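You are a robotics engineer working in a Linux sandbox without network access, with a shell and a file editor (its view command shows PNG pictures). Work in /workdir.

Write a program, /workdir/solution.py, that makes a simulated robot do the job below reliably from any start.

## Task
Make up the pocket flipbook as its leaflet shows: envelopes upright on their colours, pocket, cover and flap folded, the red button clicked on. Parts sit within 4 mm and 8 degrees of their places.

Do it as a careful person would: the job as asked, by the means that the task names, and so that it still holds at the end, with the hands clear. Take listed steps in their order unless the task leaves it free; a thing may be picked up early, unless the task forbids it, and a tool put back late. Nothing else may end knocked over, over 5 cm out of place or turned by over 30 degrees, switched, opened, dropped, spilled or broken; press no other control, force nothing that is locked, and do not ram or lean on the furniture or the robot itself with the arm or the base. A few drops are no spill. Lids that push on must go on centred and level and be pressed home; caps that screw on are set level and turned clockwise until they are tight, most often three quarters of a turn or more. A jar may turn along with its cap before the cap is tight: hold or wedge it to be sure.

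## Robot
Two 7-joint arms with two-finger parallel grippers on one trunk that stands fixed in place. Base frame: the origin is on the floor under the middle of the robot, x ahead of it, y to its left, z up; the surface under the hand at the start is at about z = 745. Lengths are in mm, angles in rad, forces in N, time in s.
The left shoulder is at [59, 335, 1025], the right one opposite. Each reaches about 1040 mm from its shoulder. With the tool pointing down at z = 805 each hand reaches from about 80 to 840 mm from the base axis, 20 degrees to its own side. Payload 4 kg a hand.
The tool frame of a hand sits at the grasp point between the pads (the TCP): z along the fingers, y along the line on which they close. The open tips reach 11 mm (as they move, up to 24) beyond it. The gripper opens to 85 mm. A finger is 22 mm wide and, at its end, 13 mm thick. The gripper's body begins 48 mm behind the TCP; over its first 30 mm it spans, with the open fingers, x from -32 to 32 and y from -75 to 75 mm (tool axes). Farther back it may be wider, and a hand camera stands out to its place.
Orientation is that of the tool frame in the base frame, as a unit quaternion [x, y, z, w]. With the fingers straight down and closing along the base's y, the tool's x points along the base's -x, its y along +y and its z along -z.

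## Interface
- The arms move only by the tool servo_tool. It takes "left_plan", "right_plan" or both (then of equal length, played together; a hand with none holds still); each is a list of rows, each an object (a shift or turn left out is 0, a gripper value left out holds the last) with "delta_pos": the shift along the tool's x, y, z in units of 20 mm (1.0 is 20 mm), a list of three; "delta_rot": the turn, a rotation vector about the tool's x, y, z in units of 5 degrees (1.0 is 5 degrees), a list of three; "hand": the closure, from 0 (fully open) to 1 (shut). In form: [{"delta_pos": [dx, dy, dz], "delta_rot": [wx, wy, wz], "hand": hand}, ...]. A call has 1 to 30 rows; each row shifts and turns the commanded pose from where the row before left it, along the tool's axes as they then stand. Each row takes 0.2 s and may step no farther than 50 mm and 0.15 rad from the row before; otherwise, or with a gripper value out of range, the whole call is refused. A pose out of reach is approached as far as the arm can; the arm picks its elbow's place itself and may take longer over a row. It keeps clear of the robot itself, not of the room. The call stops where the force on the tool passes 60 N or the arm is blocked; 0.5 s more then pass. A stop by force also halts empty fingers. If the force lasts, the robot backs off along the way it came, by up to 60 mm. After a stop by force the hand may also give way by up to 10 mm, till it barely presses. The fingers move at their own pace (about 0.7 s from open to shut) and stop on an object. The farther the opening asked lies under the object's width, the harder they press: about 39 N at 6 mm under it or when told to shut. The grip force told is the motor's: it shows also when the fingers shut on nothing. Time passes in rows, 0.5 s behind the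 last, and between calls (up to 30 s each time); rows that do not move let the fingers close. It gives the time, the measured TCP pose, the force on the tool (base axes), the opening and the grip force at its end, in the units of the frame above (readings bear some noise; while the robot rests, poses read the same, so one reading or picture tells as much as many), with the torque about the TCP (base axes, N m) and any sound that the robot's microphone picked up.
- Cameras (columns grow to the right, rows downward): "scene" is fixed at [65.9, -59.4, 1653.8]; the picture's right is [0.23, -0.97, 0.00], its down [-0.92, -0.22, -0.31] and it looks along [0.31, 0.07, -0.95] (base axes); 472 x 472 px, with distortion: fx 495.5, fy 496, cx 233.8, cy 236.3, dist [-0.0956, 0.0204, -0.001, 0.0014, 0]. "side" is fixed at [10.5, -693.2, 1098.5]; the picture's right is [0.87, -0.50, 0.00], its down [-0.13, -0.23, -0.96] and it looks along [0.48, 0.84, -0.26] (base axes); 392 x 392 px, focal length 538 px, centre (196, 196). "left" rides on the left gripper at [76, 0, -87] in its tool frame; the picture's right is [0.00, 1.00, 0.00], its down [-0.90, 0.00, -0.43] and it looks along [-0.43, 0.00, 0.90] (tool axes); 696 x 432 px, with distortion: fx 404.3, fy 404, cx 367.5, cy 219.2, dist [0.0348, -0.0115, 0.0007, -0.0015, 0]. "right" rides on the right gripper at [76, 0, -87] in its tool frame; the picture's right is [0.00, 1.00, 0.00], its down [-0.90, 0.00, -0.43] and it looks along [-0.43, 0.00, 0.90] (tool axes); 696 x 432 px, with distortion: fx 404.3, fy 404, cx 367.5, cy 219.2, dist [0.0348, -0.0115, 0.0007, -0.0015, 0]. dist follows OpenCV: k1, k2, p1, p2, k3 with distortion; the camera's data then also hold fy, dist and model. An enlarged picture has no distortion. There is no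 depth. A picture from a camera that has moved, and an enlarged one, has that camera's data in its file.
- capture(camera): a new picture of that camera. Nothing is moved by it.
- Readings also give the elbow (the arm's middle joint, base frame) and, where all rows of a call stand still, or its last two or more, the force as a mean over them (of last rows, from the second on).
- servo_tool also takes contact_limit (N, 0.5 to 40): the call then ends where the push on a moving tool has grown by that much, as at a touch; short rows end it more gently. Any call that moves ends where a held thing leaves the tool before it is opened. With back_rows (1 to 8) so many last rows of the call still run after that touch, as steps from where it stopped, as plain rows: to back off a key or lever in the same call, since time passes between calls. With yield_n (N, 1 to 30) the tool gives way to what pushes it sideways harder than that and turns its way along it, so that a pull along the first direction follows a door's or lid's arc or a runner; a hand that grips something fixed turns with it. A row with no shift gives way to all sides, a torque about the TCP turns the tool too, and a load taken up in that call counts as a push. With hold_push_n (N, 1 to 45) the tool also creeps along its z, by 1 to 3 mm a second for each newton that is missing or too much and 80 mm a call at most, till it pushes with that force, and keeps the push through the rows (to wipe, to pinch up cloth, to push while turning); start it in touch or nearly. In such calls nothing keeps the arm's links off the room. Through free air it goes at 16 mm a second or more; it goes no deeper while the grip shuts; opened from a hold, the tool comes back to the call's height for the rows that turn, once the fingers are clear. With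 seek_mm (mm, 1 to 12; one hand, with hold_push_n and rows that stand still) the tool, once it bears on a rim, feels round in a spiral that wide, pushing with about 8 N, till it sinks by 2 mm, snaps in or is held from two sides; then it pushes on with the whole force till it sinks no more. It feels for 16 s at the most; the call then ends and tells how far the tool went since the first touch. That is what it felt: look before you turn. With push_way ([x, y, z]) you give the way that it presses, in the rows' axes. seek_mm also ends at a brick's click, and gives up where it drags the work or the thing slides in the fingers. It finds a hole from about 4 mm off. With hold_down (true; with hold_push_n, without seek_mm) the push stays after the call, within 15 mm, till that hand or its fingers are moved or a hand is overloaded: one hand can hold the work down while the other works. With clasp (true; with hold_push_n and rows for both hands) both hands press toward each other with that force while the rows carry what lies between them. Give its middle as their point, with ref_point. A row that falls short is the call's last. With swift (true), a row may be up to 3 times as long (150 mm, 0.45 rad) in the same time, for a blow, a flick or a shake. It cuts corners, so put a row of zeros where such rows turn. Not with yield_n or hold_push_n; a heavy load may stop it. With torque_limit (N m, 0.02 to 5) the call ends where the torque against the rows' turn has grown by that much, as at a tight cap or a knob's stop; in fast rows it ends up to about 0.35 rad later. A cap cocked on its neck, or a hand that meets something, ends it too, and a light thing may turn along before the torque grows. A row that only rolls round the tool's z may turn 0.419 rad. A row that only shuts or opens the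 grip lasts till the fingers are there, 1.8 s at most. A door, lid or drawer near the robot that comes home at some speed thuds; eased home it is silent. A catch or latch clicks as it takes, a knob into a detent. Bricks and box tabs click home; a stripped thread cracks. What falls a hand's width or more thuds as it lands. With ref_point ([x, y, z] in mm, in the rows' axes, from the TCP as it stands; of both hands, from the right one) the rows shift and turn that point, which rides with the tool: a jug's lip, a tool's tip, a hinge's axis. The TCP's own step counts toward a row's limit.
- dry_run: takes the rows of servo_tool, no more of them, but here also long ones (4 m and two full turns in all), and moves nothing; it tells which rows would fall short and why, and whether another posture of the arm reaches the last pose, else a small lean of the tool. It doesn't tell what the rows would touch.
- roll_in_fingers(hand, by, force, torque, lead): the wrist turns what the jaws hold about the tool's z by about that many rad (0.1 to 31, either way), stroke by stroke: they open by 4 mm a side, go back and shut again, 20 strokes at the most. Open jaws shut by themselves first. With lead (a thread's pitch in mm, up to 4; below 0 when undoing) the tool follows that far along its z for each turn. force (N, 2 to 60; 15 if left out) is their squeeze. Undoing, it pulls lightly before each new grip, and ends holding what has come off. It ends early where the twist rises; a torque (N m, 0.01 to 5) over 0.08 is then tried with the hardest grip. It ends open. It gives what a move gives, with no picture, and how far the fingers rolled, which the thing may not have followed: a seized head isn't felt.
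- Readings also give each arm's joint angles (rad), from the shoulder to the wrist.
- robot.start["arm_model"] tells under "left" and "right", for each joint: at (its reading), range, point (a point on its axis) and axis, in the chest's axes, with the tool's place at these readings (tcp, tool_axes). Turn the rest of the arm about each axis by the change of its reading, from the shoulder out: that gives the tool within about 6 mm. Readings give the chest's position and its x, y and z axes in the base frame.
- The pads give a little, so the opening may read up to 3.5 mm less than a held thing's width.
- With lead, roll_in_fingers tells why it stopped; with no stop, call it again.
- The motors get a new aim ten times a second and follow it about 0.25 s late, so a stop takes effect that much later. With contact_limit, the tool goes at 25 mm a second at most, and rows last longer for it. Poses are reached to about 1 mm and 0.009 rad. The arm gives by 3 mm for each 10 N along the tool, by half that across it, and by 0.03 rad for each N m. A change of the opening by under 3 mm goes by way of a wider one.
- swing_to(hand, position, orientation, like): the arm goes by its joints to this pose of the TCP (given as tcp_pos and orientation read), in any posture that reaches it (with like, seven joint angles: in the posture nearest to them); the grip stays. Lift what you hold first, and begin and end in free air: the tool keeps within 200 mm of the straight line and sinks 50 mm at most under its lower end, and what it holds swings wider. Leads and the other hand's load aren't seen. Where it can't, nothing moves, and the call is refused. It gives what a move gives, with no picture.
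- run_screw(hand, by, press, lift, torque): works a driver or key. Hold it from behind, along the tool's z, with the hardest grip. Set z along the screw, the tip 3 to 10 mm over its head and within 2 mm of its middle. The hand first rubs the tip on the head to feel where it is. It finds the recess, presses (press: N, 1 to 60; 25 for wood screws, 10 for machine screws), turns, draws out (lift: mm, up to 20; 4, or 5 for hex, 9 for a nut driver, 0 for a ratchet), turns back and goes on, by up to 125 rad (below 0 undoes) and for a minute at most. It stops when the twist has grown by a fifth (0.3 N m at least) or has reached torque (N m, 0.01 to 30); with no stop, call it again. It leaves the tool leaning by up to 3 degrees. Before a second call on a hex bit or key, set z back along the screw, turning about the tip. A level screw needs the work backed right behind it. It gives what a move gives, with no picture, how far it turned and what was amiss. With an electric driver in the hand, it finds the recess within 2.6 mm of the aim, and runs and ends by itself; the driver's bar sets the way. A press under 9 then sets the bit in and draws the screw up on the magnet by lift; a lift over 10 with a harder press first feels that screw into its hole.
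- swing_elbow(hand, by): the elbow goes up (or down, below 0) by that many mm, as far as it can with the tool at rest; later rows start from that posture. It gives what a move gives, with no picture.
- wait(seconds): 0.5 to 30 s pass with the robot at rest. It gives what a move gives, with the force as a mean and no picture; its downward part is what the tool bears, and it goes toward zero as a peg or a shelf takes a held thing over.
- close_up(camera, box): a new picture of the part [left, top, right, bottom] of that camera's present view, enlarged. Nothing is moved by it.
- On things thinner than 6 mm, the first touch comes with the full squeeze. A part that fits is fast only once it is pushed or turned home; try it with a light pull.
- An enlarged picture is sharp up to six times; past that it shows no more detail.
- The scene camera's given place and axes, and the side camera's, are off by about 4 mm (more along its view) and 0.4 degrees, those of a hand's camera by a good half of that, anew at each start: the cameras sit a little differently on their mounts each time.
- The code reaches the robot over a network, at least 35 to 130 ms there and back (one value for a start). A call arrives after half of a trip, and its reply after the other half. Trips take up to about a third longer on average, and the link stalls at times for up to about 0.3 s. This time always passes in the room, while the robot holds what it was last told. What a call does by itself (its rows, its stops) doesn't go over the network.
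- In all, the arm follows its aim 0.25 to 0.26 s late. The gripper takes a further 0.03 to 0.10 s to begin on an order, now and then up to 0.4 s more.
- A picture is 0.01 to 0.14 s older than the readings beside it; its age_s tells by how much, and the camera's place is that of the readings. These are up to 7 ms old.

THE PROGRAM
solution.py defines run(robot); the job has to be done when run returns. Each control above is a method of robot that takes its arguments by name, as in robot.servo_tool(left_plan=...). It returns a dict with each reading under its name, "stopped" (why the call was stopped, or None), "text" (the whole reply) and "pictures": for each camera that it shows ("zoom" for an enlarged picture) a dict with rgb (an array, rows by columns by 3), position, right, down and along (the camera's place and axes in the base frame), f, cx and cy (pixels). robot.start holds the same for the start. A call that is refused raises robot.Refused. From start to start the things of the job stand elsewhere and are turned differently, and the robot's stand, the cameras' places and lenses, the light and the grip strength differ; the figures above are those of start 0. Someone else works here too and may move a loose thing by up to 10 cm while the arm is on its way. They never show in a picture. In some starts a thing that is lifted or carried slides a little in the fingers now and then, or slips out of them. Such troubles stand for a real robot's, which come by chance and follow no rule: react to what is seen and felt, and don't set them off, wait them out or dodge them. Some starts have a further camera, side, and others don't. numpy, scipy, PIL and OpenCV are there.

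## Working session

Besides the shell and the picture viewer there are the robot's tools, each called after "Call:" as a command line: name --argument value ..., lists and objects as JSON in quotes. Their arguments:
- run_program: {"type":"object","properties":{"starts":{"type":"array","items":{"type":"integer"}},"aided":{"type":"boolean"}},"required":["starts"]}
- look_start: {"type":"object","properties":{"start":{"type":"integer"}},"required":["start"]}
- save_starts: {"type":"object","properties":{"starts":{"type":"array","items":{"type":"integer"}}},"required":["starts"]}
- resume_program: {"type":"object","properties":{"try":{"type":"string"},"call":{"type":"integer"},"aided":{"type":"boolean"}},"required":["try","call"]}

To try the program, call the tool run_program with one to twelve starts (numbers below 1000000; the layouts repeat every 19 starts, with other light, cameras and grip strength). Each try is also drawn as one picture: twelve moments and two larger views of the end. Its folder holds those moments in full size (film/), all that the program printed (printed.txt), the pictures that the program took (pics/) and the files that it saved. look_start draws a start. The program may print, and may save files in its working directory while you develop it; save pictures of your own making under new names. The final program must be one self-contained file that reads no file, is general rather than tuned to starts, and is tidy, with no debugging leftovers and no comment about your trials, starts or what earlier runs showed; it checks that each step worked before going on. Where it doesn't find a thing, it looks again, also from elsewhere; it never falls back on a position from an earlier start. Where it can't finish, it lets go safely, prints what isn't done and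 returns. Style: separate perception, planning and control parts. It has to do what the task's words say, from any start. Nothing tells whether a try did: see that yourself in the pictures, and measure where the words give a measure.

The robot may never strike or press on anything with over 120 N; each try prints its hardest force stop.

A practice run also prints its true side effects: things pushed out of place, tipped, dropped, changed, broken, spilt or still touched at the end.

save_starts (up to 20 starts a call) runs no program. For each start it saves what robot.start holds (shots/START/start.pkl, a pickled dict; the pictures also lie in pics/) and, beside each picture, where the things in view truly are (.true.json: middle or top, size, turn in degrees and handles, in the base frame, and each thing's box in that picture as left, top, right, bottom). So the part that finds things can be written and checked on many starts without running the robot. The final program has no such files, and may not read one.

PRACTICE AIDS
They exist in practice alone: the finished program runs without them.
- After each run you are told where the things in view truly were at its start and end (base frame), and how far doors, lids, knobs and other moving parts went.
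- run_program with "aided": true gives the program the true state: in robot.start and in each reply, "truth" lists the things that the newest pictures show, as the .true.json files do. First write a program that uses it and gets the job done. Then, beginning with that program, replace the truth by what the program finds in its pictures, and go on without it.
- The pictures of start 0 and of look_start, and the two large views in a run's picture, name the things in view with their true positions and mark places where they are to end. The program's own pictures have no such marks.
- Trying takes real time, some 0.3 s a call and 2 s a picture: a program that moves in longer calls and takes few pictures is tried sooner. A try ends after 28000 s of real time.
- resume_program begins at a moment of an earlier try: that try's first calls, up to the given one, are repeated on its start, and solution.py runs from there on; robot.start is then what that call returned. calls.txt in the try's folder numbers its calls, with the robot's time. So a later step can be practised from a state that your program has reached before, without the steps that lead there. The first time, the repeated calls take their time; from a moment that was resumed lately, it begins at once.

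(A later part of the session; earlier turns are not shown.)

```bash
cd /workdir; cat src/f_job.py
```

```text
class Job:
    """The leaflet's steps."""

    def __init__(self, robot):
        self.room = Room()
        self.body = Body(robot, self.room)
        self.finder = Finder(robot, self.body, self.room)
        self.eyes, self.planner = self.finder.eyes, self.body.planner
        self.left, self.right = self.body.arms.values()
        self.goal, self.flap_azimuth = None, None
        self.carrier, self.taken_at, self.span = None, None, None

    @property
    def book(self):
        return self.finder.book

    def steps(self):
        return [("finding the parts", self.finder.survey), ("making room", self.make_room),
                *[("the " + LABELS[colour], partial(self.put_envelope, colour)) for colour in COLOURS],
                ("the pocket", self.fold_pocket), ("the cover", self.fold_cover), ("the flap", self.fold_flap),
                ("the button", self.put_button), ("the last check", self.inspect)]

    def let_go(self):
        """Put back what is carried, and take both hands away."""
        if self.carrier:
            with suppress(Failed):
                self.body.approach(self.carrier, self.taken_at, None)
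            self.carrier.touch(-100 * UP, 2, 4)
            self.release()
        for arm in (self.left, self.right):
            self.body.rise(arm, 70)
        for arm in (self.left, self.right):
            self.body.park(arm)

    # ---------------------------------------------------------------- taking things

    def reach_for(self, name, plan, hands=HANDS):
        """Bring a hand over a thing and see it from there. plan(thing) gives (hand, grip, span, later poses)."""
        for slack in (0, 0, 2, 4, 6, 8):
            guess = self.finder.things[name]
            hand, grip, span, later = plan(guess)
            arm = self.body.make_way(hand, hands)
            self.body.travel(arm, [backed(grip, 75), grip, *later], span + GRIP_PLAY)
            if not self.finder.see(name, self.eyes.view(hand)):
                self.finder.find(name, hands)
                continue
            thing = self.finder.things[name]
            if thing.near(guess, 4 + slack if name in self.finder.lifted else 12, 15, 4 + slack):
                return arm, thing.pose(guess.local_pose(grip)), span
        raise Failed(f"the hand did not get over the {LABELS[name]}")

    def take(self, name, arm, grip, span):
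        """Come down to a grip, close the fingers and lift; True if they then hold the thing."""
        arm.go(backed(grip, 22), step=25)
        if not self.finder.still_there(name, self.eyes.view(arm.name)):
            return False
        if name == "button":
            self.close_on_button(arm, grip)
        else:
            grip = self.close_on_envelope(arm, grip, span, 3 * (name in self.finder.lifted))
        self.finder.lifted.add(name)
        if arm.holds(span) and not arm.shift(22 * UP, step=8) and arm.holds(span):
            self.carrier, self.taken_at, self.span = arm, grip, span
            return True
        arm.grip(span + GRIP_PLAY)
        self.planner.balked.append(grip)
        return False

    def close_on_button(self, arm, grip):
        if not arm.go(grip, step=5, contact_limit=3):
            arm.settle(grip)
            arm.grip(0)

    def close_on_envelope(self, arm, grip, span, doubt):
        """Close at a grip, or deeper by `doubt` if there is room; gives the grip that it came to.

        Where the ground is in the way, the fingers skim it and squeeze gently, lest they climb the envelope.
        One of them then holds the book down while the other peels the envelope off.
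        """
        growth = tip_reach(span) - tip_reach(arm.width)
        if not arm.go(backed(grip, -doubt - growth), step=5, contact_limit=2.5):
            grip = backed(grip, -doubt / 2)
            arm.settle(grip)
            arm.grip(span - 4)
        elif (grip[0] - arm.pos) @ grip[1][:, 2] + growth < 7:
            arm.level()
            arm.go(backed((arm.aim, arm.aim_rot), growth - 0.3))
            arm.grip(span - 3)
            if arm.holds(span):
                arm.rock(np.sign((self.book.at([-45, 0, 0]) - arm.pos) @ arm.rot[:, 1]), 9, turn_step=0.03)
        return grip

    def still_carried(self, name):
        """Whether the thing is still between the fingers; if not, it is expected under the hand."""
        arm = self.carrier
        if not arm.holds(self.span):
            turned = Rotation.from_matrix(arm.rot @ self.taken_at[1].T).as_euler("zyx", degrees=True)[0]
            self.finder.things[name] = Frame(*arm.pos[:2], self.finder.things[name].yaw + turned, 30)
            self.carrier = None
        return bool(self.carrier)

    def release(self, play=GRIP_PLAY):
        self.carrier.grip(self.span + play)
        self.body.rise(self.carrier)
        self.carrier = None

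    # ---------------------------------------------------------------- making room

    def make_room(self, insist=False):
        """Put the book and the button where both hands can get at them. A hemmed-in button waits, unless it can't."""
        if not self.goal or self.goal.offset(self.book)[0] > 20:
            self.goal, self.flap_azimuth = self.planner.book_place(self.book)
        for _ in range(8):
            book, button = self.book, self.finder.things["button"]
            place = self.planner.button_place(button, book, self.goal, self.flap_azimuth)
            if place and (insist or button.height or self.staging_grip(button, place)[0] < 10):
                self.move_button(place)
            elif not place and self.planner.worth_sliding(book, self.goal, self.flap_azimuth):
                self.slide_book(self.goal)
                self.finder.find_book()
                if book.near(self.book, 3, 1.5):
                    self.goal = self.book
            else:
                return

    def staging_grip(self, button, place):
        if self.finder.shut:
            return self.planner.button_grip(["right"], [button, place], 0, closed_book_blocks(self.book),
                                            self.body.beside(self.right))
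        waiting = [thing for thing in self.finder.things.values() if thing.height == REST_TOP]
        return self.planner.button_grip(HANDS, [button, place], 0,
                                        open_book_blocks(self.book) + envelope_blocks(waiting))

    def move_button(self, place, hands=HANDS):
        def plan(button):
            _, hand, azimuth = self.staging_grip(button, place)
            grip, goal = (over_button(frame.origin, azimuth, 0) for frame in (button, place))
            return hand, grip, BUTTON_WIDTH, [goal]

        arm, grip, span = self.reach_for("button", plan, hands)
        if self.take("button", arm, grip, span):
            goal = place.origin + grip[0] - self.finder.things["button"].origin, grip[1]
            arm.follow([raised(grip, 28), raised(goal, 28), raised(goal, 6)], step=20)
            if self.still_carried("button"):
                arm.touch(-14 * UP, 2)
                self.release()
                self.finder.things["button"] = place
        self.finder.find("button", hands)

    def slide_book(self, goal):
        """Drag the book along the table with two fingertips on its back."""
        book = self.book
        hand, grip = self.planner.slide_grip(book, goal)
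        arm = self.body.make_way(hand)
        self.body.approach(arm, book.pose(grip), FULL_OPEN, [goal.pose(grip)], above=22)
        self.finder.see_book(self.eyes.view(hand))
        if book.offset(self.book)[0] < 5 and arm.touch(-28 * UP, 2):
            drag, turned = goal.at(grip[0]) - book.at(grip[0]), wrap(goal.yaw - book.yaw)
            lag, turn_lag = 1.5 * drag / max(1, np.linalg.norm(drag)), np.clip(1.5 * turned, -3.5, 3.5)
            arm.level()
            arm.press(6, along=[drag + lag], turned=turned + turn_lag)
            self.finder.book = goal
        self.body.rise(arm)

    # ---------------------------------------------------------------- the envelopes

    def put_envelope(self, colour):
        def plan(envelope):
            target, ground = self.finder.slot(colour), self.finder.ground(colour)
            hand, grip, span = self.planner.envelope_grip(envelope, target, ground, self.may_cling(envelope))
            return hand, envelope.pose(grip), span, [target.pose(grip)]

        missed = False
        for _ in range(12):
            arm, *grip = self.reach_for(colour, plan)
            laid = self.finder.things[colour].near(self.finder.slot(colour), 2.5, 4, 3)
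            if not laid and missed and self.drag_envelope(arm, colour):
                missed = False
            elif not laid:
                missed = not self.take(colour, arm, *grip)
                laid = not missed and self.lay_envelope(arm, colour)
            if laid and self.press_envelope(arm, colour):
                return
        raise Failed(f"the {LABELS[colour]} did not come to lie on its colour")

    def may_cling(self, envelope):
        return any(envelope.offset(self.finder.slot(colour))[0] < 25 for colour in COLOURS)

    def drag_envelope(self, arm, colour):
        """Draw a fallen envelope out into the open with the shut fingers; False if there is no way for it."""
        envelope = self.finder.things[colour]
        shift = self.planner.drag(envelope, self.finder.ground(colour))
        if shift is None or colour not in self.finder.lifted or self.may_cling(envelope):
            return False
        arm.grip(0)
        arm.go(tips_at(envelope.origin + 14 * UP, arm.aim_rot), step=15)
        if arm.touch(-20 * UP, 1.5):
            arm.press(3, along=[shift])
            self.finder.things[colour] = Frame(*(envelope.origin + shift)[:2], envelope.yaw)
        self.body.rise(arm)
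        return True

    def lay_envelope(self, arm, colour):
        """Carry an envelope to its colour and let it down; True if that was done."""
        def in_hand(points):
            return arm.pos + (points - grip[0]) @ grip[1] @ arm.rot.T

        grip = self.finder.things[colour].local_pose(self.taken_at)
        lookout = self.book.moved(*(31 * grip[1][:2, 0] - [45, 0]), 0, 35).pose(grip)
        for pose in (lookout, raised(lookout, 50)):
            arm.go(pose, step=25)
            if not self.still_carried(colour):
                return False
            view = self.eyes.view(arm.name)
            view.hide(in_hand(box_points((-31, 31), (-25, 25), (0, 3), 4)), 4)
            if self.finder.see_book(view):
                break
        position, axes = self.finder.slot(colour).pose(grip)
        arm.follow([(position + 32 * UP, axes), (position + 13 * UP, axes)], step=20)
        snowflake = find_snowflake(self.eyes.view(arm.name), colour, in_hand(SNOWFLAKE), 14)
        if not self.still_carried(colour):
            return False
        slid = np.zeros(3) if snowflake is None else snowflake - in_hand(SNOWFLAKE)
        arm.settle((position - slid + 8 * UP, axes), step=10)
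        arm.touch(-15 * UP, 2)
        self.release(7)
        self.finder.things[colour] = self.finder.slot(colour)
        return True

    def envelope_offset(self, colour, view):
        """How far the snowflake lies from where it belongs."""
        wanted = self.finder.slot(colour).at(SNOWFLAKE)
        snowflake = find_snowflake(view, colour, wanted, 12)
        return np.inf if snowflake is None else np.linalg.norm(snowflake - wanted)

    def press_envelope(self, arm, colour):
        view = self.eyes.view(arm.name)
        self.finder.see_book(view)
        if self.envelope_offset(colour, view) > 2.7:
            return False
        arm.grip(0)
        arm.go(tips_at(self.finder.slot(colour).at([0, 0, 10]), arm.aim_rot), step=15)
        arm.touch(-16 * UP, 3)
        arm.press(9)
        self.body.rise(arm)
        return True

    # ---------------------------------------------------------------- the folds

    def way(self, poses):
        return [self.book.pose(pose) for pose in poses]

    def fold_pocket(self):
        """The left hand holds the book; the right one folds the pocket and keeps it down."""
        for _ in range(3):
            self.finder.find("button")
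            self.finder.find_book()
            self.make_room(insist=True)
            self.body.approach(self.body.make_way("left"), self.book.pose(BOOK_HOLD), 0, above=12)
            if self.envelope_offset("cream", self.eyes.view("left")) < 6:
                self.left.hold(22, 20)
                self.sweep_pocket()
                self.left.shift(10 * UP, step=2)
                for view in self.finder.views_of_book(["left"]):
                    if self.finder.see_book(view) and shows_pocket_folded(view, self.book):
                        return
            self.let_go()
        raise Failed("the pocket did not fold over")

    def sweep_pocket(self):
        """Stand the pocket and its gusset up, and push it over. One that lies too flat is creased first."""
        right = self.right
        if not self.lift_pocket():
            self.crease(right, POCKET, POCKET_CREASE, 24, (8, 65), [POCKET_HOLD, FLAP_HOLD])
            self.lift_pocket()
        right.follow(self.way(POCKET_STAND), step=5)
        self.square_gusset()
        right.follow(self.way(POCKET_SWEEP), step=5)
        right.hold(22)

    def lift_pocket(self):
        """Lift the pocket's edge with the side of a fingertip; True if the edge was felt and led it along its arc."""
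        book, right = self.book, self.right
        self.body.approach(right, book.pose(POCKET_START), 0, self.way([POCKET_HOLD, FLAP_HOLD]))
        right.settle(book.pose(POCKET_START), step=4)
        if not right.touch(16 * book.v, 2, 1):
            return False
        edge = right.pos
        right.press(2.5, book.v, POCKET.arc(20, 50, 3) @ book.rot.T, lead=2)
        return 8.7 < (right.pos - edge) @ book.v < 16

    def square_gusset(self):
        """Bear on the foot of the upright pocket, and draw it up and in till the gusset under it stands upright.

        The last stretch is made by tilting the hand, which moves its tip in finer steps than shifting it does.
        """
        def reached():
            return (right.pos + tip_reach(0) * right.rot[:, 2] - self.left.pos) @ inward

        right, inward = self.right, self.book.v
        right.touch(-6 * UP, 1.5, 1)
        right.press(7, inward, lead=7)
        start = reached()
        right.press(7, inward, [2 * UP], step=1, lead=0)
        upright = (start + reached()) / 2 + GUSSET_TRAVEL
        for lift in (1.2, 0.7, 0.5, 0.5):
            if upright - reached() > 3.2:
                right.press(7, inward, [lift * UP], step=1, lead=0)
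        for _ in range(14):
            if (missing := upright - reached()) > 1.6:
                right.shift(0.4 * inward + 0.13 * missing * UP)
        for attempt in range(12):
            tilt = turn(self.book.u, min(1.1 + 0.1 * attempt, 1.5))
            right.go((right.aim - 0.45 * inward, tilt @ right.aim_rot), rest=3)
            if upright - reached() + PAD_SHEAR * right.force[2] < 0.25:
                return

    def crease(self, arm, fold, pose, opening, angles, later):
        """Slide a fingertip along the table to a panel's edge and lift the edge, so that the panel stays raised."""
        book = self.book
        self.body.approach(arm, book.pose(pose), opening, self.way(later))
        arm.touch(-14 * UP, 1.5)
        inward = -book.rot @ fold.out
        arm.press(1.5, along=[(10 + 0.14 * fold.point(0, angles[0], fold.length, 0)[2]) * inward], step=2, lead=0)
        arm.press(2.5, inward, fold.arc(*angles, 8) @ book.rot.T, step=fold.length / 14, lead=1)

    def land(self, arm, fold, way, force, height, rubs, centring):
        """Lay a raised panel on the pin with the shut fingers; True once their tips have sunk to a height.

        A panel that stays on top of the pin is rubbed inward by each of `rubs` in turn, and at last let up again.
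        """
        inward = -self.book.rot @ fold.out
        arm.follow(way, step=2.5, contact_limit=3)
        arm.aim_rot = way[-1][1]
        arm.press(force, lead=6)
        start = arm.pos
        for rub in rubs:
            if arm.tip[2] > TABLE + height:
                arm.press(force, along=[1.2 * (rub - (arm.pos - start) @ inward) * inward], step=0.4, lead=1)
        if arm.tip[2] < TABLE + height:
            for distance in centring:
                arm.rub(force, inward, distance)
            return True
        arm.follow(way[-3::-1], step=3)
        return False

    def fold_cover(self):
        """The left hand stands the cover and its spine up, lays the cover on the pin and keeps it down."""
        left, right = self.left, self.right
        self.pinch_cover()
        self.bend_spine()
        right.shift(12 * UP, step=3)
        right.go(self.book.pose(raised(POCKET_TIP_HOLD, 8)), step=4)
        right.hold(14)
        left.grip(40)
        left.go(backed((left.aim, left.aim_rot), 46), step=10)
        left.follow(self.way(COVER_ROUND), step=12, width=0)
        left.trim()
        left.follow(self.way(COVER_SWEEP), step=5, contact_limit=2.5)
        right.shift(7.5 * UP, step=2)
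        right.follow(self.way(POCKET_LEAVE), step=4)
        right.hold(14, 24)
        way = self.way(COVER_LAND)
        if not any(self.land(left, COVER, way, 7, SHUT_COVER + 1, COVER_RUBS, COVER_CENTRING) for _ in range(3)):
            raise Failed("the cover's hole did not go on the stud")
        left.press(COVER_PRESS, stay=True)

    def bend_spine(self):
        """Carry the pinched cover round till its root, as the hand measures it, has stood the spine upright."""
        left, book = self.left, self.book
        lift = left.pos[2] - book.pose(COVER_RAISE[-1])[0][2]
        *rising, relaxed = (raised(pose, lift) for pose in self.way(SPINE_BEND))
        left.follow(rising, step=3)
        for _ in range(6):
            missing = (book.at(SPINE_PEAK) - left.pos - left.rot @ PINCHED_ROOT) @ book.u
            if missing > 0.5:
                left.shift(min(2, 0.7 * missing) * book.u, step=1)
        left.go(relaxed, step=3)

    def pinch_cover(self):
        """Get a finger under the cover, raise it, and take it between the fingers."""
        left = self.left
        for _ in range(3):
            if self.finder.cover_angle < 15:
                self.crease(left, COVER, COVER_CREASE, 64, (self.finder.cover_angle, 74), [COVER_FORK, COVER_HOLD])
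                left.shift(10 * self.book.rot @ COVER.along(70), step=4)
            else:
                self.body.approach(left, self.book.pose(COVER_RETURN[0]), 50, self.way([COVER_FORK, COVER_HOLD]))
            left.follow(self.way(COVER_RETURN), step=15, width=50)
            left.trim()
            left.follow(self.way(COVER_RAISE), step=5, contact_limit=5)
            left.trim()
            left.grip(0)
            if left.width > 3:
                return
            self.body.rise(left, 100)
            any(map(self.finder.see_book, self.finder.views_of_book(["left"])))
        raise Failed("the cover did not come between the fingers")

    def fold_flap(self):
        """The right hand stands the flap and its wing up, lays the flap on the pin and keeps it down."""
        right, sweep = self.right, flap_sweep(self.flap_azimuth)
        for _ in range(4):
            flap_is_down = right.tip[2] < TABLE + 11
            right.shift(10 * UP, step=3)
            self.follow_pin()
            if flap_is_down:
                self.crease(right, FLAP, FLAP_CREASE, 44, (8, 72), [FLAP_UPRIGHT])
            else:
                self.body.approach(right, self.book.pose(FLAP_CREASE), 44, self.way([FLAP_UPRIGHT]), above=4)
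            self.square_wing()
            self.follow_pin()
            self.body.approach(right, self.book.pose(sweep[0]), 0, self.way(sweep[1:]))
            right.settle(self.book.pose(sweep[0]), step=10)
            way = self.way(flap_landing(self.flap_azimuth))
            if self.land(right, FLAP, way, 6, SHUT_FLAP + 2.5, FLAP_RUBS, FLAP_CENTRING) \
                    and shows_book_shut(self.eyes.view("left"), self.book):
                right.press(8, stay=True)
                self.left.shift(12 * UP, step=3)
                self.finder.shut = True
                return
        raise Failed("the flap's hole did not go on the stud")

    def square_wing(self):
        """Bear on the foot of the raised flap, and carry it round till the wing stands upright."""
        right, book = self.right, self.book
        right.go(book.pose(FLAP_FOOT), step=4)
        right.touch(-6 * UP, 1.5, 1)
        right.press(3, -book.u, FLAP.arc(12, 90, 10, FLAP.strip) @ book.rot.T, step=2, lead=7)
        right.shift(10 * book.u, step=4)
        self.body.rise(right)

    def follow_pin(self):
        """Look at the pin, and take the book to have shifted with it."""
        near = self.book.at(PIN)
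        for pose in (None, *self.way(PIN_LOOKS)):
            if pose:
                self.body.travel(self.right, [pose], 50)
            pin = find_pin(self.eyes.view("right" if pose else "left", near), near, 10)
            if pin is not None:
                self.finder.book = Frame(*(self.book.origin + pin - near)[:2], self.book.yaw)
                return
        raise Failed("the stud does not show")

    # ---------------------------------------------------------------- the button

    def put_button(self):
        def plan(button):
            press = self.book.pose(button_press(self.flap_azimuth))
            cost, hand, azimuth = self.planner.button_grip(
                ["left"], [button], BUTTON_LEAN, closed_book_blocks(self.book), self.body.beside(self.left), press)
            if cost > 28:
                raise Failed("the left hand has no room at the button")
            return hand, over_button(button.origin, azimuth, BUTTON_LEAN), BUTTON_WIDTH, [press]

        for _ in range(6):
            try:
                left, grip, span = self.reach_for("button", plan, ["left"])
            except Failed:
                self.fetch_button()
                continue
            foot = grip[1].T @ (self.finder.things["button"].origin - grip[0])
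            if self.take("button", left, grip, span) and self.click_button(foot * [1, 0, 1]):
                self.release()
                return
        raise Failed("the button did not click on")

    def fetch_button(self):
        """The left hand keeps the cover down, while the right one leaves the flap to move a button that it hid."""
        def carrying(place):
            return self.staging_grip(button, place)[0] if self.book.local(place.origin)[1] < 0 else np.inf

        self.body.approach(self.left, self.book.pose(COVER_HOLD), 0)
        self.left.hold(COVER_PRESS)
        self.right.follow(self.way(flap_landing(self.flap_azimuth)[-3::-1]), step=3)
        self.finder.find("button", ["right"])
        button = self.finder.things["button"]
        if place := self.planner.button_place(button, self.book, self.book, self.flap_azimuth, carrying):
            self.move_button(place, ["right"])
        self.fold_flap()

    def click_button(self, foot):
        """Carry the button, whose foot is at a point of the tool's axes, to the pin and press it on."""
        left, press = self.left, self.book.pose(button_press(self.flap_azimuth))
        self.body.travel(left, [raised(press, 45), press])
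        for height in (25, 32, 20, 28):
            left.settle(raised(press, height), step=10)
            if not self.still_carried("button"):
                return False
            near, position = self.book.at(PIN), left.pos + left.rot @ foot
            view = self.eyes.view("left", near + 8 * UP, 35)
            view.free[:] = 1
            pin = find_pin(view, near, 10)
            button = measure_button(view, Frame(*position[:2], 0, position[2] - TABLE), held=True)
            if pin is not None and button:
                foot = left.rot.T @ (button.origin - left.pos)
                if self.feel_for_pin((np.r_[pin[:2], TABLE + PIN[2] + 3] - press[1] @ foot, press[1]), foot):
                    return True
        raise Failed("the button did not find the stud")

    def feel_for_pin(self, start, foot):
        """Let the button down at one spot after another round a pose, and press where it sinks; True at the click."""
        left, misses = self.left, []
        left.clicked = False
        while len(misses) < 8 and left.holds(self.span):
            left.settle((start[0] + likeliest_offset(misses), start[1]), step=5)
            left.touch(-14 * UP, 2.5, 1)
            reached = left.pos + left.rot @ foot
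            if left.clicked or reached[2] < TABLE + PIN[2] - 0.6:
                left.press(10, lead=8)
                if left.clicked:
                    return True
            misses.append((reached - start[0] - start[1] @ foot) * [1, 1, 0])
            left.go((np.r_[left.aim[:2], start[0][2]], start[1]), step=3)
        return False

    def inspect(self):
        """With the hands off, see that the book stays shut and the button on its pin."""
        self.let_go()
        seat = self.book.moved(*PIN[:2], 0, BUTTON_SEAT)
        for view in self.finder.views_of_book(HANDS):
            button = measure_button(view, seat)
            if button and button.offset(seat)[0] < 10 and shows_book_shut(view, self.book):
                return self.let_go()
        raise Failed("the book does not show shut and buttoned")


def run(robot):
    job = Job(robot)
    steps = job.steps()
    for done, (_, step) in enumerate(steps):
        try:
            step()
        except (Failed, robot.Refused) as error:
            print(f"Stopped, as {error}. Not done: {', '.join(name for name, _ in steps[done:])}.")
            with suppress(Failed, robot.Refused):
                job.let_go()
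            return
    print("The flipbook is made up.")
```

```bash
cd /workdir; cat src/d_plan.py
```

```text
def fork(point, axes, width, fold):
    """The pose of open fingers whose outer one, seen from the book, has its inner tip at a point."""
    return point - axes @ [0, np.sign(axes[:, 1] @ fold.out) * width / 2, tip_reach(width)], axes


def behind(fold, axes, strip_angle, angle, reach, side):
    """The pose in which the shut fingers touch a panel's outside."""
    tips = np.array([[x, y, z] for x in (-9, 9) for y, z in ((-5, 24), (5, 24), (-12.5, 17.5), (12.5, 17.5))])
    depth = ((tips @ axes.T - lowest_tip(axes)) @ fold.along(angle + 90)).max()
    return pressing(fold.point(strip_angle, angle, reach, side, -0.5 - depth), axes)


def pinching(strip_angle, angle):
    """The pose in which the fingers pinch the raised cover."""
    return tips_at(COVER.point(strip_angle, angle, 50, COVER_SIDE, 1.6), tool(0, 90 - angle, 180))


def over_button(point, azimuth, lean):
    """The pose that holds the button with its foot at a point; the wrist and its camera lean toward the azimuth."""
    return tips_at(np.asarray(point, float) + 4.8 * UP, tool(azimuth + 90, lean, azimuth))


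def over_envelope(roll=0, pitch=0, aside=0):
    """The pose that grips an envelope, in its frame, with the tips just under it; and the opening that it then has."""
    span, axes = ENVELOPE[roll // 90 % 2], tool(roll, pitch, 90)
    return tips_at(aside * axes[:, 0] - GRIP_DEPTH * UP, axes, span), span


def finger_room(pose, span, play, ground):
    """How far each finger could go under an envelope's underside, standing this wide of it, till it met the ground."""
    x, y, z = ((ground - pose[0]) @ pose[1]).T
    beyond = np.array([-y, y]) - (span + play) / 2
    room = z - tip_reach(span) + GRIP_DEPTH + 6.5 * (beyond > PAD + 1)
    return np.where((np.abs(x) < 12.5) & (beyond > 1) & (beyond < 14), room, 4).min(1).clip(max=4)


def looking_at(point, azimuth, height=135.0):
    """An upright pose above a point, with the camera toward an azimuth."""
    return np.array([*point[:2], TABLE + height]), tool(azimuth + 90)


def parked(model):
    return looking_at([330, 430 * model.outward], 180, 275)


def calibration_poses(outward, turned):
    """Poses over the book, in its frame: the camera on the hand's own side, upright and leaning, and then in front."""
    side = 90 + 95 * outward + turned
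    return [(np.array([-30, 0, 135]), tool(side + 90)), backed(tips_at([-30, 0, 0], tool(side + 90, 22, side)), 80),
            (np.array([-30, 0, 135]), tool(5 * outward + turned))]


def flap_axes(azimuth):
    """The right hand's axes as it lays the flap down and holds it, leaning far out of the button's way."""
    return tool(azimuth + 112, 40, azimuth)


# The hands' axes, places and ways at the book, in its frame. A panel's state is (strip's angle, panel's angle).
POCKET_SIDE, COVER_SIDE, SWEEP_SIDE, FLAP_SIDE, FLAP_HOLD_SIDE = 33.0, 30.0, 42.0, -22.0, -37.0
POCKET_AXES, SWEEP_AXES = tool(75, 32, 0), tool(-7, 32, 173)
BOOK_HOLD = pressing([-4, 35, 4], tool(0, 25, 180))

POCKET_CREASE = fork(np.array([28, -106.5, 0]), tool(90, 8, 270), 24, POCKET)
POCKET_START = pressing([POCKET_SIDE, -119.5, 2.5], tool(75, 12, 0))
POCKET_STAND, POCKET_SWEEP = (
    [pressing(POCKET.point(strip, *place) - 13.5 * V, tool(75, lean, 0)) for *place, lean in way]
    for strip, way in (
        (10, ((90, 18, 33, 12), (120, 20, 33, 12), (140, 24, 33, 12), (90, 18, 33, 12), (90, 2, 33, 12))),
        (90, ((105, 12, 32, 14), (120, 22, 30, 22), (135, 30, 28, 30), (150, 37, 28, 32), (166, 44, 28, 32)))))
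POCKET_HOLD = pressing([28, -31, 5], POCKET_AXES)
POCKET_TIP_HOLD = pressing([50, -40, 4], POCKET_AXES)
POCKET_LEAVE = [pressing(point, POCKET_AXES) for point in ([56, -42, 6], [66, -42, 16], [72, -35, 18], [72, 20, 18])]
FLAP_HOLD = pressing([72, 20, 1], POCKET_AXES)

COVER_CREASE = fork(np.array([-141, COVER_SIDE, 0]), tool(0, 8, 180), 64, COVER)
COVER_RETURN, COVER_RAISE = (
    [fork(COVER.point(0, angle, reach, COVER_SIDE), tool(0, 25, 180), 50, COVER) for angle, reach in way]
    for way in (((55, 102), (30, 100), (6, 92)), ((10, 72), (25, 66), (40, 62), (52, 58))))
COVER_FORK = COVER_RETURN[-1]
COVER_RAISE.append(pinching(10, 86))
SPINE_BEND = [pinching(*state) for state in ((6, 104), (30, 100), (55, 100), (80, 100), (52, 98))]
PINCHED_ROOT = COVER_RAISE[-1][1].T @ (COVER.point(10, 86, 0, COVER_SIDE, 0) - COVER_RAISE[-1][0])
SPINE_PEAK = COVER.point(95, 0, 0, COVER_SIDE, 0)
COVER_ROUND, COVER_SWEEP, COVER_LAND = (
    [behind(COVER, SWEEP_AXES, *state, SWEEP_SIDE) for state in way] for way in (
        ((50, 80, 103), (50, 55, 100), (50, 52, 66), (50, 70, 54), (55, 90, 52)),
        ((62, 105, 52), (66, 115, 50), (72, 125, 48), (78, 135, 45), (84, 145, 41), (88, 152, 39), (92, 158, 37),
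         (94, 162, 37)),
        ((94, 163, 27), (95, 175, 27), (95, 190, 27))))
COVER_HOLD = pressing([-14, SWEEP_SIDE, 10], SWEEP_AXES)
COVER_RUBS, FLAP_RUBS = (1.5, 3, 4.5, 6, 8), (-1, -2, -3, 1.5, 3)
COVER_CENTRING, FLAP_CENTRING = (3.5, -2.15), (-5.5,)
GUSSET_TRAVEL = 4.75
PAD_SHEAR = 0.2  # How much farther the gusset has come, in mm, for each newton with which the finger draws it up.
COVER_PRESS = 9.0  # Much more, or a corner of the finger instead of its level edge, unhooks the envelope underneath.

PIN_LOOKS = [tips_at([u, v, 80], tool(roll, 20, 0)) for u, v, roll in ((65, -12, 75), (60, -35, 50), (80, -12, 75))]
FLAP_CREASE, FLAP_FOOT, FLAP_UPRIGHT = (fork(np.array([u, FLAP_SIDE, z]), tool(0, 16, 0), 44, FLAP)
                                        for u, z in ((95.5, 0), (58, 4), (43, 10)))
FLAP_AZIMUTHS = (-90, -105, -120)

GRIP_PLAY, GRIP_DEPTH, BUTTON_LEAN = 9.0, 2.5, 17.0
BUTTON_WIDTH = 2 * BUTTON_RADIUS
ENVELOPE_GRIPS = [*product((0, 180), (0, 7, -7, -14), [0]), *product((90, 270), [0], [0]),
                  *product(range(0, 360, 90), [0], (-11, 11))]
BUTTON_CATCH = 1.7


def likeliest_offset(misses):
    """Where to let the button down next, given the offsets at which it has come to stand on top of the pin."""
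    def catches(offsets):
        return np.exp(-(np.linalg.norm(spots - offsets, axis=-1) / BUTTON_CATCH) ** 4)

    spots = np.array([[x, y, 0] for x, y in product(np.linspace(-6, 6, 25), repeat=2)])
    chance = np.exp(-np.linalg.norm(spots, axis=1) / 1.2) * np.prod([1 - 0.95 * catches(miss) for miss in misses], 0)
    return spots[(catches(spots[:, None]) @ chance).argmax()]


def flap_sweep(azimuth):
    return [pressing(point, flap_axes(azimuth)) for point in ([80, FLAP_HOLD_SIDE, 22], [21, FLAP_HOLD_SIDE, 13])]


def flap_landing(azimuth):
    return [behind(FLAP, flap_axes(azimuth), *state, FLAP_HOLD_SIDE) for state in (
        (50, 80, 14), (62, 100, 15), (75, 120, 16), (86, 140, 18), (93, 152, 20), (95, 160, 21), (94, 170, 21),
        (92, 185, 21))]


def button_press(azimuth):
    """The left hand's pose with the button home, while the right one holds the flap leaning toward the azimuth."""
    return over_button([*PIN[:2], BUTTON_SEAT], azimuth + 195, BUTTON_LEAN)


def stations(azimuth):
    """The runs of poses that the folding takes, as (hand, opening, poses)."""
    return [("left", 0, [BOOK_HOLD, COVER_HOLD]), ("left", 64, [COVER_CREASE]), ("left", 50, [COVER_FORK]),
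            ("right", 0, [POCKET_START, POCKET_HOLD, FLAP_HOLD]), ("right", 44, [FLAP_CREASE, FLAP_UPRIGHT]),
            ("right", 0, flap_sweep(azimuth)), ("left", 18, [button_press(azimuth)])]


def thinned(points, gap):
    return points[np.unique(np.round(points / gap), axis=0, return_index=True)[1]]


@lru_cache(None)
def working_space(azimuth):
    """Points of the space that the hands take up during the folding, in the book's frame."""
    points = np.vstack([skin(pose, width) for _, width, poses in stations(azimuth) for pose in poses])
    low = points[:, 2] < 30
    return np.vstack([thinned(points[low], 3), thinned(points[~low & (points[:, 2] < LEAFLET_HEIGHT)], 14)])


def pin_blocks(book):
    return [(book.moved(*PIN[:2]), 5, 5, PIN[2])]


def open_book_blocks(book):
    """The open book as blocks: (frame of the middle, half width, half depth, height)."""
    return [(book.moved(-46, 0), 89, 60, 10), (book.moved(65, 0), 23, 45, 14), (book.moved(27, -80), 11, 19, 13),
            (book.moved(0, -69), 39, 9, 6), *pin_blocks(book)]


def closed_book_blocks(book):
    return [(book, 45, 62, PIN[2]), *pin_blocks(book)]


def button_blocks(button):
    return [(button, BUTTON_RADIUS, BUTTON_RADIUS, BUTTON_HEIGHT)]


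def envelope_blocks(envelopes):
    return [(Frame(*envelope.origin[:2], envelope.yaw), *HALF_ENVELOPE, envelope.height + ENVELOPE_THICK)
            for envelope in envelopes]


def block_gap(points, blocks):
    gaps = [np.linalg.norm(np.maximum(beyond, 0), axis=1) + np.minimum(beyond.max(1), 0)
            for frame, *size in blocks for beyond in [np.abs(frame.local(points)) - size]]
    return min((gap.min() for gap in gaps), default=np.inf)


def footprint(blocks):
    return np.vstack([frame.at(edges(corners(2 * width, 2 * depth))[0][::3]) for frame, width, depth, _ in blocks])


def shortfall(gap, wanted):
    return max(0.0, wanted - gap)


class Room:
    """What stands round the book: the rests, the leaflet, and a kit of tall parts left of the left rest."""

    def __init__(self):
        self.leaflet, self.rests, self.kit, self.table = None, [], [], None

    def furnish(self, book, envelopes, button):
        leaflet = self.leaflet
        self.rests = [(Frame(*e.origin[:2], e.yaw), 26, 40, REST_TOP) for e in envelopes if e.height == REST_TOP]
        known = [footprint(open_book_blocks(book) + button_blocks(button) + self.rests)]
        left = [frame.origin for frame, *_ in self.rests if book.local(frame.origin)[0] < -40]
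        if left:
            self.kit = [(Frame(*np.mean(left, 0)[:2], (leaflet or book).yaw).moved(-260, 50), 200, 220, 120)]
        if leaflet:
            known.append(leaflet.at([[-LEAFLET_WIDTH / 2, 0, 0], [LEAFLET_WIDTH / 2, 0, 0]]))
        self.table = ConvexHull(np.vstack(known)[:, :2]).equations

    def gap(self, points, more=()):
        gap = block_gap(points, [*self.rests, *more])
        if self.leaflet:
            u, v, z = self.leaflet.local(points).T
            cos, sin, _ = heading(LEAFLET_LEAN)
            beyond = [np.abs(u) - LEAFLET_WIDTH / 2, z * sin - v * cos, z - LEAFLET_HEIGHT, v - 200]
            gap = min(gap, np.max(beyond, 0).min() - LEAFLET_DOUBT)
        return gap

    def overhang(self, points):
        """How far points lie outside the part of the table that is known from the things on it."""
        return max(0.0, (np.atleast_2d(points)[:, :2] @ self.table[:, :2].T + self.table[:, 2]).max())


class Planner:
    """Chooses places, grips and routes."""

    def __init__(self, models, room):
        self.models, self.room = models, room
        self.balked = []

    def book_cost(self, book, azimuth):
        strain = sum(self.models[hand].strain([book.pose(pose) for pose in poses])
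                     for hand, _, poses in stations(azimuth))
        return (strain + 2 * shortfall(self.room.gap(book.at(working_space(azimuth))), 7)
                + 2 * shortfall(self.room.gap(footprint(open_book_blocks(book)) + 6 * UP), 3)
                + 0.5 * self.room.overhang(book.at([[-145, 30, 0], [100, -22, 0], [-43, -60, 0], [43, -60, 0]])))

    def book_place(self, book):
        """Where near its place the book leaves both hands room and reach, and the flap hand's lean for it."""
        def cost(move):
            u, v, yaw, azimuth = move
            if np.hypot(u, v) > 38 or abs(yaw) > 22 or azimuth not in FLAP_AZIMUTHS:
                return np.inf
            return (self.book_cost(book.moved(u, v, yaw), azimuth) + 0.02 * np.hypot(u, v) + 0.06 * abs(yaw)
                    - 0.02 * azimuth)

        cost = lru_cache(None)(cost)
        best = (0, 0, 0, FLAP_AZIMUTHS[1])
        for size in (12, 6, 3):
            steps = [np.array([size * u, size * v, 0, 0]) for u in (-1, 0, 1) for v in (-1, 0, 1)]
            steps += [sign * np.array(step) for sign in (1, -1) for step in ([0, 0, size // 3 * 2, 0], [0, 0, 0, 15])]
            while (better := min((tuple(best + step) for step in steps), key=cost)) != best \
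                    and cost(better) < cost(best):
                best = better
        stay = min(((0, 0, 0, azimuth) for azimuth in FLAP_AZIMUTHS), key=cost)
        if cost(stay) < cost(best) + 2:
            best = stay
        return book.moved(*best[:3]), int(best[3])

    def worth_sliding(self, book, goal, azimuth):
        return not book.near(goal, 3, 2) and self.book_cost(book, azimuth) > self.book_cost(goal, azimuth) + 2

    def slide_grip(self, book, goal):
        """The hand, and its pose in the book's frame, that can drag the book to a goal."""
        def cost(choice):
            hand, grip = choice
            poses = [frame.pose(grip) for frame in (book, goal)]
            return (self.models[hand].strain([raised(poses[0], 80), *poses])
                    + sum(shortfall(self.room.gap(skin(pose, FULL_OPEN)[::5]), 10) for pose in poses))

        return min(product(HANDS, [tips_at([-5, 0, CARD_TOP], tool(roll), FULL_OPEN) for roll in (-90, 90)]), key=cost)

    def balks(self, pose):
        """How many grips like this one have failed."""
        return sum(np.linalg.norm(position - pose[0]) < 8 and angle_between(axes, pose[1]) < 0.5
                   for position, axes in self.balked)

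    def envelope_grip(self, envelope, target, ground, clinging):
        """The hand, its pose in the envelope's frame, and its span, that suit both the envelope and its place.

        An envelope that may cling to a patch is rather taken across its depth, as it can then be peeled off.
        """
        def rooms(grip, span):
            return (finger_room(envelope.pose(grip), span, play, ground) for play in (GRIP_PLAY, 0))

        def cost(choice):
            hand, (roll, pitch, aside) = choice
            model, (grip, span) = self.models[hand], over_envelope(roll, pitch, aside)
            pick, place = envelope.pose(grip), target.pose(grip)
            opened, closed = rooms(grip, span)
            room = min(*opened, *closed)
            return (model.strain([raised(pick, 75), pick, place]) - 0.004 * model.outward * pick[0][1]
                    + 2 * (roll != 0) + 0.3 * abs(pitch) + 0.1 * abs(aside) + 6 * self.balks(pick)
                    + 2 * shortfall(room, 2) + 10 * shortfall(room, -0.5) + 8 * shortfall(min(closed - opened), -0.5)
                    + 5 * shortfall(finger_room(place, span, 0, ground).min(), -4)
                    + 8 * (clinging and span == ENVELOPE[0])
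                    + shortfall(self.room.gap(skin(pick, span + GRIP_PLAY)[::5] + 15 * UP), 3))

        ground = np.vstack([ground, Frame(*envelope.origin[:2], 0).at(sheet(120, 120, 0))])
        hand, style = min(product(self.models, ENVELOPE_GRIPS), key=cost)
        grip, span = over_envelope(*style)
        return hand, backed(grip, np.clip(GRIP_DEPTH - np.min([*rooms(grip, span)]), 0, GRIP_DEPTH)), span

    def drag(self, envelope, ground):
        """The shift along the table that frees a fallen envelope best from what is under and round it; or None."""
        def beyond(shift, points):
            return np.abs(Frame(*(envelope.origin + shift)[:2], envelope.yaw).local(points)[:, :2]) - HALF_ENVELOPE

        def free(shift):
            return beyond(shift, beside).max(1).min(initial=1) > 0

        def cost(shift):
            gaps = beyond(shift, ground)
            lanes = [gaps[gaps[:, 1 - k] + HALF_ENVELOPE[1 - k] < 14, k].min(initial=19) for k in (0, 1)]
            return (2 * shortfall(gaps.max(1).min(), 4) + shortfall(max(lanes), 19) + 0.1 * np.linalg.norm(shift)
                    + 0.5 * self.room.overhang(envelope.origin + shift))

        stay = np.zeros(3)
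        beside = ground[(beyond(stay, ground).max(1) > 3) & (envelope.local(ground)[:, 2] > -1)]
        ways = [takewhile(free, np.arange(5, 65, 5)[:, None] * heading(azimuth)) for azimuth in range(0, 360, 15)]
        best = min((shift for way in ways for shift in way), key=cost, default=stay)
        return best if cost(best) < cost(stay) - 4 else None

    def look(self, point, hands, side, other=None):
        """A hand and a pose from which it sees a point well, rather with the camera toward an azimuth than not."""
        def cost(choice):
            hand, azimuth, lean = choice
            pose = view_pose(azimuth, lean)
            crowd = shortfall(other.query(skin(pose, 60)[::5])[0].min(), 25) if other else 0
            model = self.models[hand]
            return (model.strain([pose]) + 0.02 * abs(wrap(azimuth - side)) + 0.2 * lean + 2 * crowd
                    + 2 * shortfall(self.room.gap(skin(pose, 60)[::5]), 20) - 0.004 * model.outward * point[1])

        def view_pose(azimuth, lean):
            return backed(tips_at([*point[:2], TABLE], tool(azimuth + 90, lean, azimuth)), 125)

        hand, azimuth, lean = min(product(hands, range(45, 316, 45), (0, 20)), key=cost)
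        return hand, view_pose(azimuth, lean)

    def button_grip(self, hands, places, lean, blocks, other=None, then=None):
        """(cost, hand, azimuth) of the best grip on the button at each of `places`, clear of the blocks beside it."""
        def cost(hand, azimuth):
            poses = [over_button(place.origin, azimuth, lean) for place in places]
            points = np.vstack([skin(pose, BUTTON_WIDTH + GRIP_PLAY) for pose in poses])
            total = self.models[hand].strain(poses + [then] if then else poses)
            total -= 0.003 * self.models[hand].outward * places[0].origin[1] * (len(hands) - 1)
            total += 2 * shortfall(self.room.gap(points, blocks + self.room.kit), 5)
            total += 6 * self.balks(poses[0])
            if other:
                total += 2 * shortfall(other.query(points[::3], distance_upper_bound=30)[0].min(), 20)
            return total + 0.3 * angle_between(poses[0][1], then[1] if then else tool(270))

        if places[0].height:
            blocks = [block for block in blocks if block_gap(places[0].origin[None], [block]) > 1]
        return min((cost(hand, azimuth), hand, azimuth) for hand in hands for azimuth in range(0, 360, 15))

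    def button_place(self, button, book, goal, azimuth, carrying=lambda place: 0):
        """Where the button is out of the folding's way and then in the left hand's reach; None if it is so now.

        carrying(place) is the cost of getting it there.
        """
        right = self.models["right"]
        sweep = [goal.pose(pose) for pose in flap_sweep(azimuth)]
        posture = right.posture(*sweep[-1], right.best_swivel(sweep)[0])
        holder = cKDTree(skin(sweep[-1], 0) if posture is None else right.body(posture, 0))
        hands, press = goal.at(working_space(azimuth)), goal.pose(button_press(azimuth))

        def crowding(place, margin):
            point = place.at([[0, 0, 5]])
            return 2 * (shortfall(block_gap(hands, button_blocks(place)), 8)
                        + shortfall(self.room.gap(point, open_book_blocks(book) + open_book_blocks(goal)), margin))

        def reach(place):
            return self.button_grip(["left"], [place], BUTTON_LEAN, closed_book_blocks(goal), holder, press)[0]

        best, best_cost = None, crowding(button, 13) + reach(button) - 3 + shortfall(60, goal.local(button.origin)[0])
        spots = [goal.moved(u, v) for u in range(-190, -9, 15) for v in (85, 100, 115, -85, -100, -115)]
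        for place in sorted(spots, key=lambda spot: np.linalg.norm(spot.origin - goal.at([-80, 90, 0]))):
            cost = crowding(place, 22) + 2 * self.room.overhang(place.origin)
            if best_cost > 1 and cost < best_cost and (cost := cost + carrying(place) + reach(place)) < best_cost:
                best, best_cost = Frame(*place.origin[:2], 0), cost
        return best

    def swivels(self, hand, joints, poses, other):
        """The few swivels of the elbow that suit a run of poses best, coming from these joint angles."""
        model, costs = self.models[hand], {}
        for swivel in range(-20, 81, 10):
            ease = model.ease_along(poses, swivel)
            if ease > -0.2:
                postures = [model.posture(*pose, swivel) for pose in poses]
                forearm = np.vstack([model.forearm(posture) for posture in postures])
                gap = min(self.room.gap(forearm, self.room.kit), other.query(forearm, distance_upper_bound=40)[0].min())
                costs[swivel] = (60 * shortfall(ease, 0.4) + shortfall(gap, 30) + 0.04 * abs(swivel - 30)
                                 + 2 * np.abs(postures[0] - joints).max())
        return sorted(costs, key=costs.get)[:3]

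    def routes(self, hand, joints, width, poses, other):
        """Ways through the air to the first of the poses, as lists of (pose, posture), the safest first."""
        model = self.models[hand]

        def clearances(postures):
            points = np.vstack([model.body(posture, width)[::4] for posture in postures])
            return np.array([self.room.gap(points), block_gap(points, self.room.kit),
                             points[:, 2].min() - TABLE - PIN[2],
                             other.query(points, distance_upper_bound=30)[0].min()])

        off, tight = model.refined(joints, backed(model.forward(joints)[:2], 80)), []
        for swivel in self.swivels(hand, joints, poses, other):
            goal, over = (model.reaching(raised(poses[0], height), swivel) for height in (0, 90))
            park = model.reaching(parked(model), swivel)
            aside = [np.r_[park[:4], wrist[4:]] for wrist in (joints, goal)]
            ends = clearances([joints, goal])
            for via in ([], [over], [off], [off, over], [off, *aside, over], [*aside, over], aside):
                if all(model.ease(posture) > -0.2 for posture in via):
                    way = [(model.forward(posture)[:2], posture) for posture in via] + [(poses[0], goal)]
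                    gaps = clearances(np.vstack([np.linspace(a, b, int(np.abs(b - a).max() / 0.15) + 3)
                                                 for a, b in zip([joints, *via], [*via, goal])]))
                    lack = np.max(np.minimum(ends - 2, 15) - gaps)
                    if lack <= 0:
                        yield way
                    elif np.all(gaps > np.minimum(ends - 6, 0)):
                        tight.append((lack, way))
        yield from (way for _, way in sorted(tight, key=lambda item: item[0]))
```

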